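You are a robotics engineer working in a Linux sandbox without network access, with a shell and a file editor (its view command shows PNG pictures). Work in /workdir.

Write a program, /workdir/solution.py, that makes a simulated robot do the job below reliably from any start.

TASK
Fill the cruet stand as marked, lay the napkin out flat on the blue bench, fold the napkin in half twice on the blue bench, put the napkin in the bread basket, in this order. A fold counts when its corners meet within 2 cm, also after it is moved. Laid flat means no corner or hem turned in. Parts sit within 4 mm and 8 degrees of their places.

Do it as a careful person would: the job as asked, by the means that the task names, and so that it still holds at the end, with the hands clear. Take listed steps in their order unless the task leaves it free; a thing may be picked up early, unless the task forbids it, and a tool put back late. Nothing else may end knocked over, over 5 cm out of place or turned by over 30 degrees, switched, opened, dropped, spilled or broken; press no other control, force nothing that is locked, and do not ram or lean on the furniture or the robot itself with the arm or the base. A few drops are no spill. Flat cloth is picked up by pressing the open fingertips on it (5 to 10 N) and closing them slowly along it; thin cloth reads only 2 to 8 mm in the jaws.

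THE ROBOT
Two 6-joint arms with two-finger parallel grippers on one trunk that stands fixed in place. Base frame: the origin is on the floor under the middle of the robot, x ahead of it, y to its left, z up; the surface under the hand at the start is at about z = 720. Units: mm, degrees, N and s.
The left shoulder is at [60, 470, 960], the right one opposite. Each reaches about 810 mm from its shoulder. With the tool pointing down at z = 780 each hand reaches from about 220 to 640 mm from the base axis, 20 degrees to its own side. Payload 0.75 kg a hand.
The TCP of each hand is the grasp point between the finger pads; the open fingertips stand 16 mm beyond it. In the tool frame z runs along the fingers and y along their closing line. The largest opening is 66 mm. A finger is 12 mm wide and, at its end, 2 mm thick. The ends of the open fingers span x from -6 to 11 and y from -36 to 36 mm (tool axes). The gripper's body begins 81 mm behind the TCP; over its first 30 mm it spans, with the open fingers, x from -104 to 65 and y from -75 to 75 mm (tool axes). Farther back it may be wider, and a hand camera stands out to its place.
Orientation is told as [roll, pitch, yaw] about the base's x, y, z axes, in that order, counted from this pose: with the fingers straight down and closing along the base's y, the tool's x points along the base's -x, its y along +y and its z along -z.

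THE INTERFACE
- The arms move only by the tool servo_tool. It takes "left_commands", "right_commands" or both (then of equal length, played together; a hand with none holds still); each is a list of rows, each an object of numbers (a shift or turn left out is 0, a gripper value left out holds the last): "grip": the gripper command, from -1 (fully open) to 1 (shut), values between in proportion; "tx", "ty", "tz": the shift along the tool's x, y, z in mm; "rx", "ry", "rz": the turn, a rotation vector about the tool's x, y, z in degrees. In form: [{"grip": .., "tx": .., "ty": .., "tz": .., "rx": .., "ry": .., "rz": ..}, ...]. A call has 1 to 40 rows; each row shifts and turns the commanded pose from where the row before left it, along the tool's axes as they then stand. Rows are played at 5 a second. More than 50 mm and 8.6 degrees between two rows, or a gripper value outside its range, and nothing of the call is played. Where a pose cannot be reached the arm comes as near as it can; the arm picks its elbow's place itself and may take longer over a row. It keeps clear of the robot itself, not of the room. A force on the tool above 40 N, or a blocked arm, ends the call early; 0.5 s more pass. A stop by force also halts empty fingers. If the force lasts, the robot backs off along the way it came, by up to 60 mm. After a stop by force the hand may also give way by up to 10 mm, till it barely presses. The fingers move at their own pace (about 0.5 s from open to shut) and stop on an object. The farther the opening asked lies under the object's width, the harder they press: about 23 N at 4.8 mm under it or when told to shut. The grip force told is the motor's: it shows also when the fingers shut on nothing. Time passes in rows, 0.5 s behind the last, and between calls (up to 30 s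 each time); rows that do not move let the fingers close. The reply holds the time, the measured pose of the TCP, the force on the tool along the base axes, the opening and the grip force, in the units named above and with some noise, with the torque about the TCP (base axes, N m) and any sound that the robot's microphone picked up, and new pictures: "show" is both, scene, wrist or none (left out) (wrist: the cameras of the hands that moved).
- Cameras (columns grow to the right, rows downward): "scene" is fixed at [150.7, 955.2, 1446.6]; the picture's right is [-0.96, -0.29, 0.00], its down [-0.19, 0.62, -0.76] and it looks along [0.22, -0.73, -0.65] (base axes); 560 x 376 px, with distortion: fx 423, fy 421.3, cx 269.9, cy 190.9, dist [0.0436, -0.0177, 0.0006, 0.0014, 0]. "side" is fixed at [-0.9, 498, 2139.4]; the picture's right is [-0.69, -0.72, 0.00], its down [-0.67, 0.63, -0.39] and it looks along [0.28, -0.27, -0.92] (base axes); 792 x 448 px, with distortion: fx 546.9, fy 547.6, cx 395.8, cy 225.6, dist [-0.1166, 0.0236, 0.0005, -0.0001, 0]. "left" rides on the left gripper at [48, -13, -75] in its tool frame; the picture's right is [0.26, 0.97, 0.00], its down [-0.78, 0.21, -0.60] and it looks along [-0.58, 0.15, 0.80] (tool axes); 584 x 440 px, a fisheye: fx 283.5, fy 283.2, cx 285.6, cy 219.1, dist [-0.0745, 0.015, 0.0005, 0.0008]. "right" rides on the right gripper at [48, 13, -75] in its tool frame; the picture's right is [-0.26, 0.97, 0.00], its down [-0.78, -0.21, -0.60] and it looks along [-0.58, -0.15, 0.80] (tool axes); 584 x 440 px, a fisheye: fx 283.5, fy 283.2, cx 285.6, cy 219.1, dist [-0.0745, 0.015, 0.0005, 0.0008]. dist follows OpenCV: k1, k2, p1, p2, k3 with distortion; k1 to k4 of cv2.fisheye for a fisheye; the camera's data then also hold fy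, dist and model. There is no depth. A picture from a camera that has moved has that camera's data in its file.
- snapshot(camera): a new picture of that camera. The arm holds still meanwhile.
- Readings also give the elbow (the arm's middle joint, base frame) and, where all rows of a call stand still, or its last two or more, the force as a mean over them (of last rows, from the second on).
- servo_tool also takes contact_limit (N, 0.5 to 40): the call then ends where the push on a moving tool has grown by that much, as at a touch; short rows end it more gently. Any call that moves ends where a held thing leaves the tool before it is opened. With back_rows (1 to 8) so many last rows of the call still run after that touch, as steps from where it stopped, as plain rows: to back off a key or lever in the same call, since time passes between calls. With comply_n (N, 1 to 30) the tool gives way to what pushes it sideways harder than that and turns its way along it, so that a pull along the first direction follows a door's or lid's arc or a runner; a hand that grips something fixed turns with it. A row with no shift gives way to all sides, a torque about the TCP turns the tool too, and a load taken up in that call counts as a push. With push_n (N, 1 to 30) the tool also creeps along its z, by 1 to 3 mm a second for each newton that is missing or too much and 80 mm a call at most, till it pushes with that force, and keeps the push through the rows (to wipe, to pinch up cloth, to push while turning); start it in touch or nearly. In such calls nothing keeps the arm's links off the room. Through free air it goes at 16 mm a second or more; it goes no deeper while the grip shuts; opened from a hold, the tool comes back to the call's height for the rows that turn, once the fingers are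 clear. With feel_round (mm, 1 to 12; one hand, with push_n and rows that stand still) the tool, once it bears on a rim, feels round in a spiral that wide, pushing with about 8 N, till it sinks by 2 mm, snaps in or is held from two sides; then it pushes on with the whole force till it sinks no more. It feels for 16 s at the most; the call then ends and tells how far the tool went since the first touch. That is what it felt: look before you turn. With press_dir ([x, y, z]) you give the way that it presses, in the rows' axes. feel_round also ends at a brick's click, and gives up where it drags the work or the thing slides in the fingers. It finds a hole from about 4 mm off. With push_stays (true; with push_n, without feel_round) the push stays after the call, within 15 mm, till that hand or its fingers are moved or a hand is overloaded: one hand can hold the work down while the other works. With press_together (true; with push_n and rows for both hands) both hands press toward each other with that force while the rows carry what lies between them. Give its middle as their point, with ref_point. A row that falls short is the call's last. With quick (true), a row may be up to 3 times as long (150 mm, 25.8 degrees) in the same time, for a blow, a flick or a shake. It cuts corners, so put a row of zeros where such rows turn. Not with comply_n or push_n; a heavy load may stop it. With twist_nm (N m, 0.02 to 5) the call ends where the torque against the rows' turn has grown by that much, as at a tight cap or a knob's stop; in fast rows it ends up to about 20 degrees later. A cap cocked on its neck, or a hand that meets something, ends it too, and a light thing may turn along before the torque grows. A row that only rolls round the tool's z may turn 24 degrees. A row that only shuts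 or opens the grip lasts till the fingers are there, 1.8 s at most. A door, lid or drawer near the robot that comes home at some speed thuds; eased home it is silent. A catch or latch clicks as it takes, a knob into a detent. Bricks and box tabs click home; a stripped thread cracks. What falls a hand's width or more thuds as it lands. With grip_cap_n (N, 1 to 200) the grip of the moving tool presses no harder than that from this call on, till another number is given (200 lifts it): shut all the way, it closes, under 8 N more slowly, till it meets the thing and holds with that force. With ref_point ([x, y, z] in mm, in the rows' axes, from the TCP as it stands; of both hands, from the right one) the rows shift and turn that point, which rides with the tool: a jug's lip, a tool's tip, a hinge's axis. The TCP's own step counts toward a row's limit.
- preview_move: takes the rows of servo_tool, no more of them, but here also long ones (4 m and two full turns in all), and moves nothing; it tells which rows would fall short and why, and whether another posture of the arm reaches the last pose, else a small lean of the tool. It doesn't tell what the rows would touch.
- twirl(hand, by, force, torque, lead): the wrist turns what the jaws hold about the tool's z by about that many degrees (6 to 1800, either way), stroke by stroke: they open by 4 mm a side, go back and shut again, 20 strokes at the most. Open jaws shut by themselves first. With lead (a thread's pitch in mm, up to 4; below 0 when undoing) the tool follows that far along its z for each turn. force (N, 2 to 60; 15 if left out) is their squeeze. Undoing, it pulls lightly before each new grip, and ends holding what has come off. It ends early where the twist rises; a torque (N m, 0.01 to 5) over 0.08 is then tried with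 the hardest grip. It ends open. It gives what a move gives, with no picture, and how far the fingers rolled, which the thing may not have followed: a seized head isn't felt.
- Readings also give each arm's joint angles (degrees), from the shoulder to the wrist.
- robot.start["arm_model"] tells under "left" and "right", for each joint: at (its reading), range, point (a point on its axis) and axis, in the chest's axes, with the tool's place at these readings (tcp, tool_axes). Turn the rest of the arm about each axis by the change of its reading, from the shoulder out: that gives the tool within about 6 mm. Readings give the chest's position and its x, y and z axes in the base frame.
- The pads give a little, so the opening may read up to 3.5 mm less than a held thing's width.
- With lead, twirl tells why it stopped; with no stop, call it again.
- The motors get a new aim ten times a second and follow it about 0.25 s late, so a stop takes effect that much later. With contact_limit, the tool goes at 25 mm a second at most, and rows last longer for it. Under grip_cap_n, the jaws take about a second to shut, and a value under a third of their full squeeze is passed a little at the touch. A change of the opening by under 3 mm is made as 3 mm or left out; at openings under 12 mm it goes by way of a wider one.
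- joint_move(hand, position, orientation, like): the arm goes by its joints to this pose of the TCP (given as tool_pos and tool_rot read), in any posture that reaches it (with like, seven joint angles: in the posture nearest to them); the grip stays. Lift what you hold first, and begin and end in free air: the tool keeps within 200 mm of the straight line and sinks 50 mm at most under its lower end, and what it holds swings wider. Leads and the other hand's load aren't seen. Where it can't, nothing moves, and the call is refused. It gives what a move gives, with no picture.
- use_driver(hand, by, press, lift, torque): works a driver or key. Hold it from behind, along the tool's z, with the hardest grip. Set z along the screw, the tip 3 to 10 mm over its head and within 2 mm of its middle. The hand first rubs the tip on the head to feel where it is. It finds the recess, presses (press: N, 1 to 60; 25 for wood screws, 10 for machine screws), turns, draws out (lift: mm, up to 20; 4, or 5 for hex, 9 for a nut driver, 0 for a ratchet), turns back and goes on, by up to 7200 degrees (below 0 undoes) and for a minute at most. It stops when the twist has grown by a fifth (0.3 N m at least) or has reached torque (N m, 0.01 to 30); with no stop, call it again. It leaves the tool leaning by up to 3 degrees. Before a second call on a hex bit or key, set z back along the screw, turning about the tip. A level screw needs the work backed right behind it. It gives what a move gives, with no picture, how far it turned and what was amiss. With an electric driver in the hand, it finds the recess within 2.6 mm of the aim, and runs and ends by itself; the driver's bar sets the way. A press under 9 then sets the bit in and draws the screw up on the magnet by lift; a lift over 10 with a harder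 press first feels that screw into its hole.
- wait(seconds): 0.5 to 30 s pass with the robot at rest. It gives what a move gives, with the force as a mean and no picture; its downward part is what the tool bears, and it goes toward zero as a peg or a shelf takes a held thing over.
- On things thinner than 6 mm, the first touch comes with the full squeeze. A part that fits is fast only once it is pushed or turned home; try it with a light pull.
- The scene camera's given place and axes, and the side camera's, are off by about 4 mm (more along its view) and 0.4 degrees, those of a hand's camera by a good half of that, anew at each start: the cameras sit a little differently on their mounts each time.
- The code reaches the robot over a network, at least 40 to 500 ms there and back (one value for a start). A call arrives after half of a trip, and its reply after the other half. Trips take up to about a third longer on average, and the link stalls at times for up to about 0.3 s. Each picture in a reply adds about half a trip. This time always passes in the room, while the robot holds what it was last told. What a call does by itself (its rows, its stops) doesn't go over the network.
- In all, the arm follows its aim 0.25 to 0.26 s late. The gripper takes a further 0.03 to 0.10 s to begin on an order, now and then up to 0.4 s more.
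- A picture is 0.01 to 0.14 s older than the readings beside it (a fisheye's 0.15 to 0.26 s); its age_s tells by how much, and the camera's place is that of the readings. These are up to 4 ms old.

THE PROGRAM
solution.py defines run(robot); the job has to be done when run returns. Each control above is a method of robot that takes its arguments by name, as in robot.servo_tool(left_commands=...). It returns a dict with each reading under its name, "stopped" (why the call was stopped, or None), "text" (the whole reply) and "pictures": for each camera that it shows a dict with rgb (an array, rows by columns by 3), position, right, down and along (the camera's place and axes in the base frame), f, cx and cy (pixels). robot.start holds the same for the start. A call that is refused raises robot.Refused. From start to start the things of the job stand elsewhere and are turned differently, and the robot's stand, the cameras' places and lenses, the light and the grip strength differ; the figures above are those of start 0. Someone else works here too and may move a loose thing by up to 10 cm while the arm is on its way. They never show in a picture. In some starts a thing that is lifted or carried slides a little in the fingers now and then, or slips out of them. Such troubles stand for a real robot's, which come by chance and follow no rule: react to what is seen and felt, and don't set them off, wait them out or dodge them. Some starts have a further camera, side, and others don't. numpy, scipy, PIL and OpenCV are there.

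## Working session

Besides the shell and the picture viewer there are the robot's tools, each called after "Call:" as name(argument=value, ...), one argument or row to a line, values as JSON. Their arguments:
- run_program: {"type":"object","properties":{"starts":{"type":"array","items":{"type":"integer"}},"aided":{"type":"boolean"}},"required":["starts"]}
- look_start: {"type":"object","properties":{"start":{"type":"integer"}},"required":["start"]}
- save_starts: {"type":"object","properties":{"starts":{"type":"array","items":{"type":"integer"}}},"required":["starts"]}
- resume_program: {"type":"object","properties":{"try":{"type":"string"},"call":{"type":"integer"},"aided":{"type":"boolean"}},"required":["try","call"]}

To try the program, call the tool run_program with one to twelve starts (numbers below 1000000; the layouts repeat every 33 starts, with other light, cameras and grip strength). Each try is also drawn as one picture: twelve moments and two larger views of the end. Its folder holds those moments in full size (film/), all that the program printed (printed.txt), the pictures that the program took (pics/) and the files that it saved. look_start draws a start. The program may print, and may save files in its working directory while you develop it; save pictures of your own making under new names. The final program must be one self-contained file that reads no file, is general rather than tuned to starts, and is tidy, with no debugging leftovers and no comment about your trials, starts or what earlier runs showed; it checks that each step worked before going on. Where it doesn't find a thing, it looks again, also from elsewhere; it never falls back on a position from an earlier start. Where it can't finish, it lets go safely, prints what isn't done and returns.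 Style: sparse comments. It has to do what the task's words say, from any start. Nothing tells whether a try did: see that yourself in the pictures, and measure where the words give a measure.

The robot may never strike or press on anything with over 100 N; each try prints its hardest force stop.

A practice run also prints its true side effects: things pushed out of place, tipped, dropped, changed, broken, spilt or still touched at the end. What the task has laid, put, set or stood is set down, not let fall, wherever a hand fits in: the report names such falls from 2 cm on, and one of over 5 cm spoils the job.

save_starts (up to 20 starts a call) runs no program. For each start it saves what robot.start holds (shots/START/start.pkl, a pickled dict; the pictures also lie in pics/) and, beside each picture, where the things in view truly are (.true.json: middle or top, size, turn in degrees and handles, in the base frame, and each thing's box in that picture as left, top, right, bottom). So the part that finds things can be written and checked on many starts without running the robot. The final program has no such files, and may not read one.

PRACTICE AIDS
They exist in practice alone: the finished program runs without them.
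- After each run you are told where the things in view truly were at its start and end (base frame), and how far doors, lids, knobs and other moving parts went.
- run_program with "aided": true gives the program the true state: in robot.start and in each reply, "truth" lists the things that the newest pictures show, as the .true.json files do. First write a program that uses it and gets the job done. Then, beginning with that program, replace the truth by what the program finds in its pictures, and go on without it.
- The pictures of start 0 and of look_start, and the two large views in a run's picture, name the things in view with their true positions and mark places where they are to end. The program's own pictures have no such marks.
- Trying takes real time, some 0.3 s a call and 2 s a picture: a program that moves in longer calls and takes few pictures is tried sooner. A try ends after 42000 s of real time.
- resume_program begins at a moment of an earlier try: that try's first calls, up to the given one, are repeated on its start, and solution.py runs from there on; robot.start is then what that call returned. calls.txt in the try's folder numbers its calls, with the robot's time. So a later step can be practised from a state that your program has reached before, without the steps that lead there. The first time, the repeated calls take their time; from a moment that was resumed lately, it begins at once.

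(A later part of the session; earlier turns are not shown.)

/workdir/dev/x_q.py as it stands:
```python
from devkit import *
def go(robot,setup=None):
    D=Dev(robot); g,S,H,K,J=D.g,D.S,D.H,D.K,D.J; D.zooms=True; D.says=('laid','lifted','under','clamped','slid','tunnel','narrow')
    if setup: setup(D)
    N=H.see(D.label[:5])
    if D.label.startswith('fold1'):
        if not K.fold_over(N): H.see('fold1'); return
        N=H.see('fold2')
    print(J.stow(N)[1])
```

View /workdir/dev/o.png

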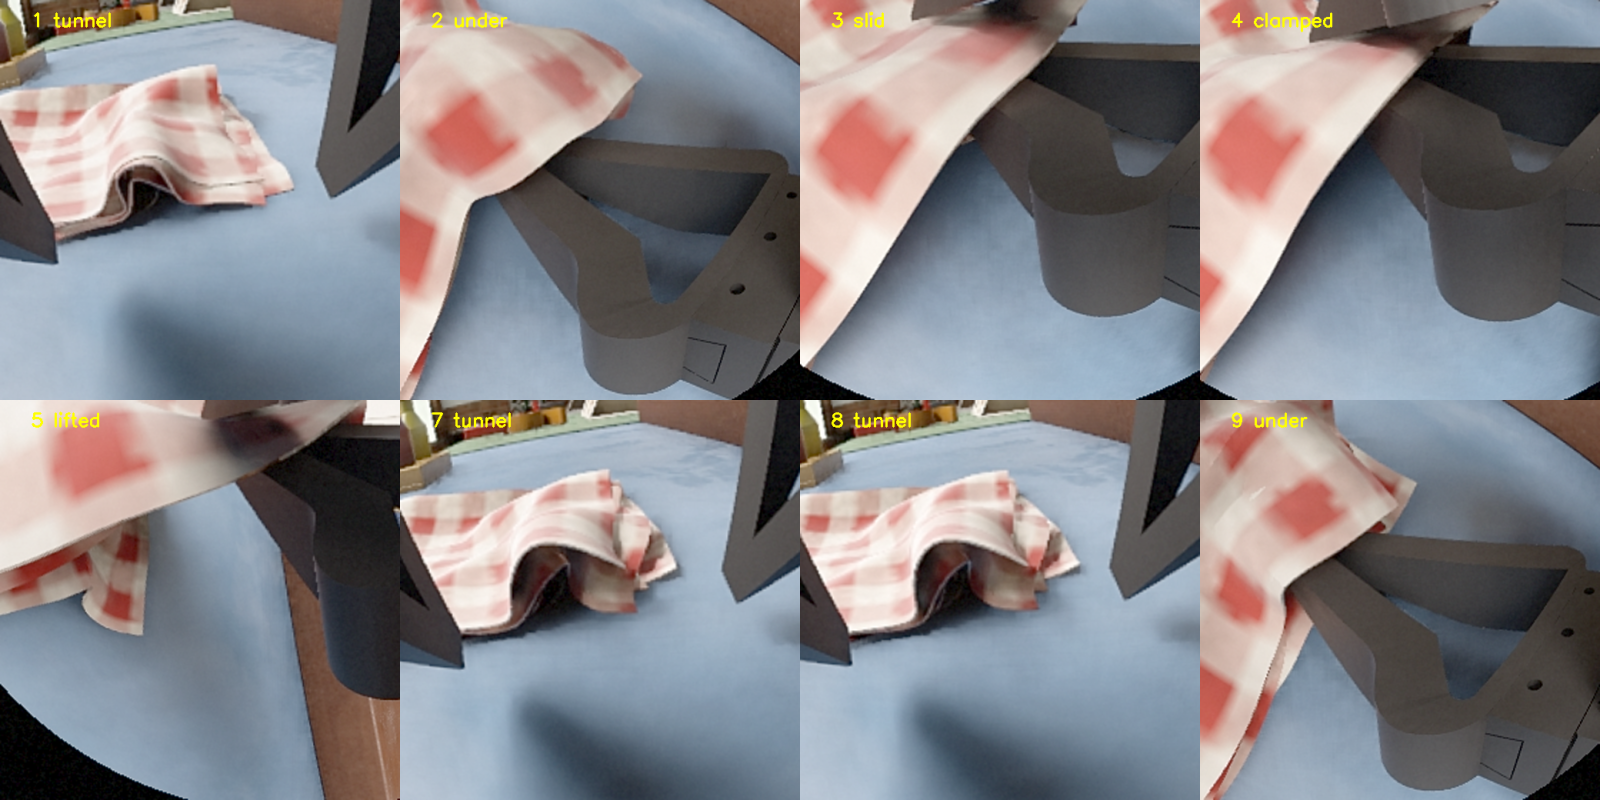

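```bash
cd /workdir/dev
sed -n 1,75p parts/50_survey.py; cat parts/52_mover.py
```

```text
# ---------------------------------------------------------------- looking around

def camera_on_tool(arm):
    """The hand camera's place, and the middle of its free field of view, in the tool frame."""
    return np.array([48.0, -13.0 * arm.side, -75.0]), unit([-0.2, 0.05 * arm.side, 0.98])


def viewpoint(arm, target, yaw, slant, distance):
    """The pose from which the hand's camera sees the target along a ray that leans toward yaw."""
    place, ray = camera_on_tool(arm)
    angles = np.array([0.0, 11.5 - slant, yaw])
    return np.r_[np.asarray(target) - tool_axes(angles) @ (place + distance * ray), angles]


def aimed(arm, wrist, target, roll):
    """The pose with the wrist at this point and the camera on the target, rolled about its line of sight."""
    place, axes = camera_on_tool(arm)[0] + [0, 0, arm.hand], TOOL_DOWN
    for _ in range(8):
        line = unit(target - wrist - axes @ place)
        yaw = heading((target - wrist)[:2])
        level = about_z(yaw) @ about_y(11.5 - np.degrees(np.arctan2(line[:2] @ toward(yaw), -line[2])))
        axes = turn(roll * line) @ level @ TOOL_DOWN
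    return np.r_[wrist + arm.hand * axes[:, 2], tool_angles(axes)]


def in_reach(arm, poses, spare=8):
    return all(arm.posture(pose)[1] > spare for pose in np.atleast_2d(poses))


class Survey:
    """Finds the things and calibrates the arms on the stand."""

    def __init__(self, rig):
        self.rig, self.calibration = rig, Calibration(rig.arms)
        self.room = Room(self.calibration)

    def parking(self, arm):
        return np.array([380, arm.side * 520, 1080, 0, 0, 0.0])

    def go(self, arm, pose, width=None, floor=930):
        """To a pose by a way that leads over everything on the bench."""
        route = [pose]
        if arm.goal[2] < floor - 5:
            route.insert(0, within_reach(arm, raised(arm.goal, floor - arm.goal[2]), 3))
        if pose[2] < floor - 5:
            route.insert(-1, within_reach(arm, raised(pose, floor - pose[2]), 3))
        self.rig.travel({arm: route}, 220, width and {arm: grip_for(width)})

    def park(self, arm):
        self.go(arm, self.parking(arm))

    def see(self, arm, pose):
        self.go(arm, pose, 66, 910)
        return self.rig.look(arm)

    def see_stand(self, view, around=None):
        around = self.room.stand if around is None else around
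        sighting = sight_stand(view, around, self.room.hidden(view, stand=around))
        if sighting:
            self.calibration.add(sighting)
        return sighting

    def find_stand(self, around=None):
        left, around = self.rig.left, self.room.stand if around is None else around
        places = [(320, 330), (320, 130), (320, 530), (500, 330), (500, 130), (500, 530)]
        for x, y in ([] if around is None else [np.maximum(around[:2], (300, 0))]) + places:
            view = self.see(left, within_reach(left, viewpoint(left, [x, y, STAND_TOP], 0, 11.5 + (x - 320) / 12, 400)))
            if self.see_stand(view, around):
                return view
        raise Unfinished("the cruet stand was not found")

    def calibrate(self, arm, poses, wanted):
        """Sees the stand in several postures."""


# ---------------------------------------------------------------- making room on the bench

ZONE = 250.0  # the napkin needs the bench clear this far to each side
BASKET_OUT = 390.0  # nearer than this, the hand cannot lay the napkin in
LEEWAY = 34.0  # how far from its place the stand may be left


class Mover:
    """Slides the stand and the basket along the bench, and keeps count so that they can be put back."""

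    def __init__(self, rig, survey):
        self.rig, self.survey, self.room = rig, survey, survey.room
        self.stand_shift, self.basket_shift = np.zeros(2), np.zeros(2)

    def draw(self, arm, pose, width, step):
        """Grips from above and draws the thing along; returns how far it went in the hand."""
        rig = self.rig
        step = np.r_[step, 0, 0, 0, 0]
        self.survey.go(arm, raised(pose, 50), width)
        rig.travel({arm: [pose]}, 60)
        rig.settle([arm], 1.5, 3)
        rig.set_grip({arm: 1}, 4)
        start = arm.pose()
        print("draw", arm.width, step[:2])
        if 1.5 < arm.width < width - 6:
            rig.move({arm: [raised(pose + step, 1)]}, 45, pressing=True)
            rig.move({arm: [raised(arm.pose(), -1)]}, 45, pressing=True)
        moved = (arm.pose() - start)[:2]
        rig.set_grip({arm: grip_for(width)}, 4)
        rig.travel({arm: [within_reach(arm, raised(arm.goal, 60), 2)]}, 70)
        return moved

    def slide_stand(self, step):
        arm, room = self.rig.left, self.room
        ring = at_height(on_stand(room.stand, np.r_[HANDLE, 0]), HANDLE_TOP - 8)
        radial = heading(ring - arm.shoulder)
        moved = self.draw(arm, np.r_[ring, 0, 0, radial + (room.stand[2] - radial) % 180 - 90], 24, step)
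        self.stand_shift += moved
        self.survey.find_stand(room.stand + np.r_[moved, 0])

    def slide_basket(self, step):
        arm, room = self.rig.right, self.room
        rim = room.basket[:2] + (BASKET_HALF - 7) * toward(room.basket[2] - 90)
        moved = self.draw(arm, np.r_[rim, BASKET_RIM + 2, 0, 0, room.basket[2]], 34, step)
        self.basket_shift += moved
        room.basket = room.basket + np.r_[moved, 0]
        self.survey.see_basket()

    def free_step(self, step):
        """As much of a shift as the stand has room for."""
        room = self.room
        rim = on_stand(room.stand, box_surface((-85, 85), (-70, 70), (0, 0), 15))
        feet = np.array([foot + np.r_[-cruet.radius, 0, cruet.height - 30] for cruet, foot in room.feet().items()
                         if cruet in room.seated] + [rim[0]])
        points = np.vstack([rim, feet])
        gaps = [room.gap(points + np.r_[share * step, 0], ["stand"] + room.seated).min() for share in np.linspace(0, 1, 21)]
        return step * (np.argmin(np.r_[np.array(gaps) > min(8, gaps[0] - 0.5), False]) - 1) / 20

    def make_room(self):
        room, square = self.room, np.array([[1, 1, 0], [1, -1, 0], [-1, 1, 0], [-1, -1, 0]])
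        for _ in range(3):
            lack = ZONE - on_stand(room.stand, square * np.r_[STAND_HALF, 0])[:, 1].min()
            if lack > 15:
                self.slide_stand(self.free_step(np.array([0, lack])))
        for _ in range(3):
            reach = room.basket[1] + BASKET_HALF * np.abs(toward(room.basket[2])).sum()
            step = np.array([max(BASKET_OUT - room.basket[0], 0), min(-ZONE - reach, 0)])
            if norm(step) > 15:
                self.slide_basket(step)

    def put_back(self):
        for _ in range(4):
            if norm(self.basket_shift) > 10:
                self.survey.see_basket()
                self.slide_basket(-self.basket_shift)
        self.survey.park(self.rig.right)
        for _ in range(4):
            excess = self.stand_shift - [np.clip(self.stand_shift[0], -LEEWAY, LEEWAY), 0]
            if norm(excess) > 8:
                self.survey.find_stand()
                self.slide_stand(self.free_step(-excess))
        self.survey.park(self.rig.left)
        if norm(self.basket_shift) > 45 or norm(self.stand_shift) > 48:
            raise Unfinished("the stand or the basket is not back in its place")
```

```bash
cd /workdir; ls dev dev/parts; wc -l dev/parts/*; cat solution.py; cat dev/build.sh
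```

```text
dev:
__pycache__
build.sh
ck.py
common.py
devkit.py
f1.py
f2.py
f3.py
f4.py
f5.py
final.py
final_solution.py
fric.pkl
g1.py
g10.py
g11.py
g12.py
g13.py
g14.py
g15.py
g2.py
g3.py
g4.py
g5.py
g6.py
g7.py
g8.py
g9.py
grid.py
h1.py
i1.py
i2.py
i3.py
i4.py
i5.py
i6.py
i7.py
i8.py
i9.py
kin.py
last.sh
log.sh
o.png
o1.png
o2.png
obs.pkl
old
p1.pkl
p1.py
p2.py
parts
parts_093
parts_102
q1.py
r1.py
r2.py
r3.py
s_left.png
s_right.png
s_scene.png
s_side.png
sh.py
sheet.py
show.py
sol.py
t0.py
t1.py
tops.py
trk.py
x_b.py
x_c.py
x_h.py
x_h4.py
x_p.py
x_q.py
x_scan.py
x_stow.py
x_t.py
x_tunnel.py
x_u.py
z1.py
zoom.py

dev/parts:
10_base.py
20_stand.py
30_room.py
40_things.py
50_survey.py
52_mover.py
55_fill.py
60_napkin.py
70_cloth.py
75_scoop.py
80_job.py
   398 dev/parts/10_base.py
   253 dev/parts/20_stand.py
   172 dev/parts/30_room.py
   242 dev/parts/40_things.py
   160 dev/parts/50_survey.py
    86 dev/parts/52_mover.py
   468 dev/parts/55_fill.py
   221 dev/parts/60_napkin.py
   480 dev/parts/70_cloth.py
   275 dev/parts/75_scoop.py
   104 dev/parts/80_job.py
  2859 total
import sys; sys.path.insert(0,'/workdir/dev')
from x_q import *
def run(robot): go(robot)
#!/bin/sh
cd /workdir/dev; cat parts/*.py > sol.py; python3 -m py_compile sol.py
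```

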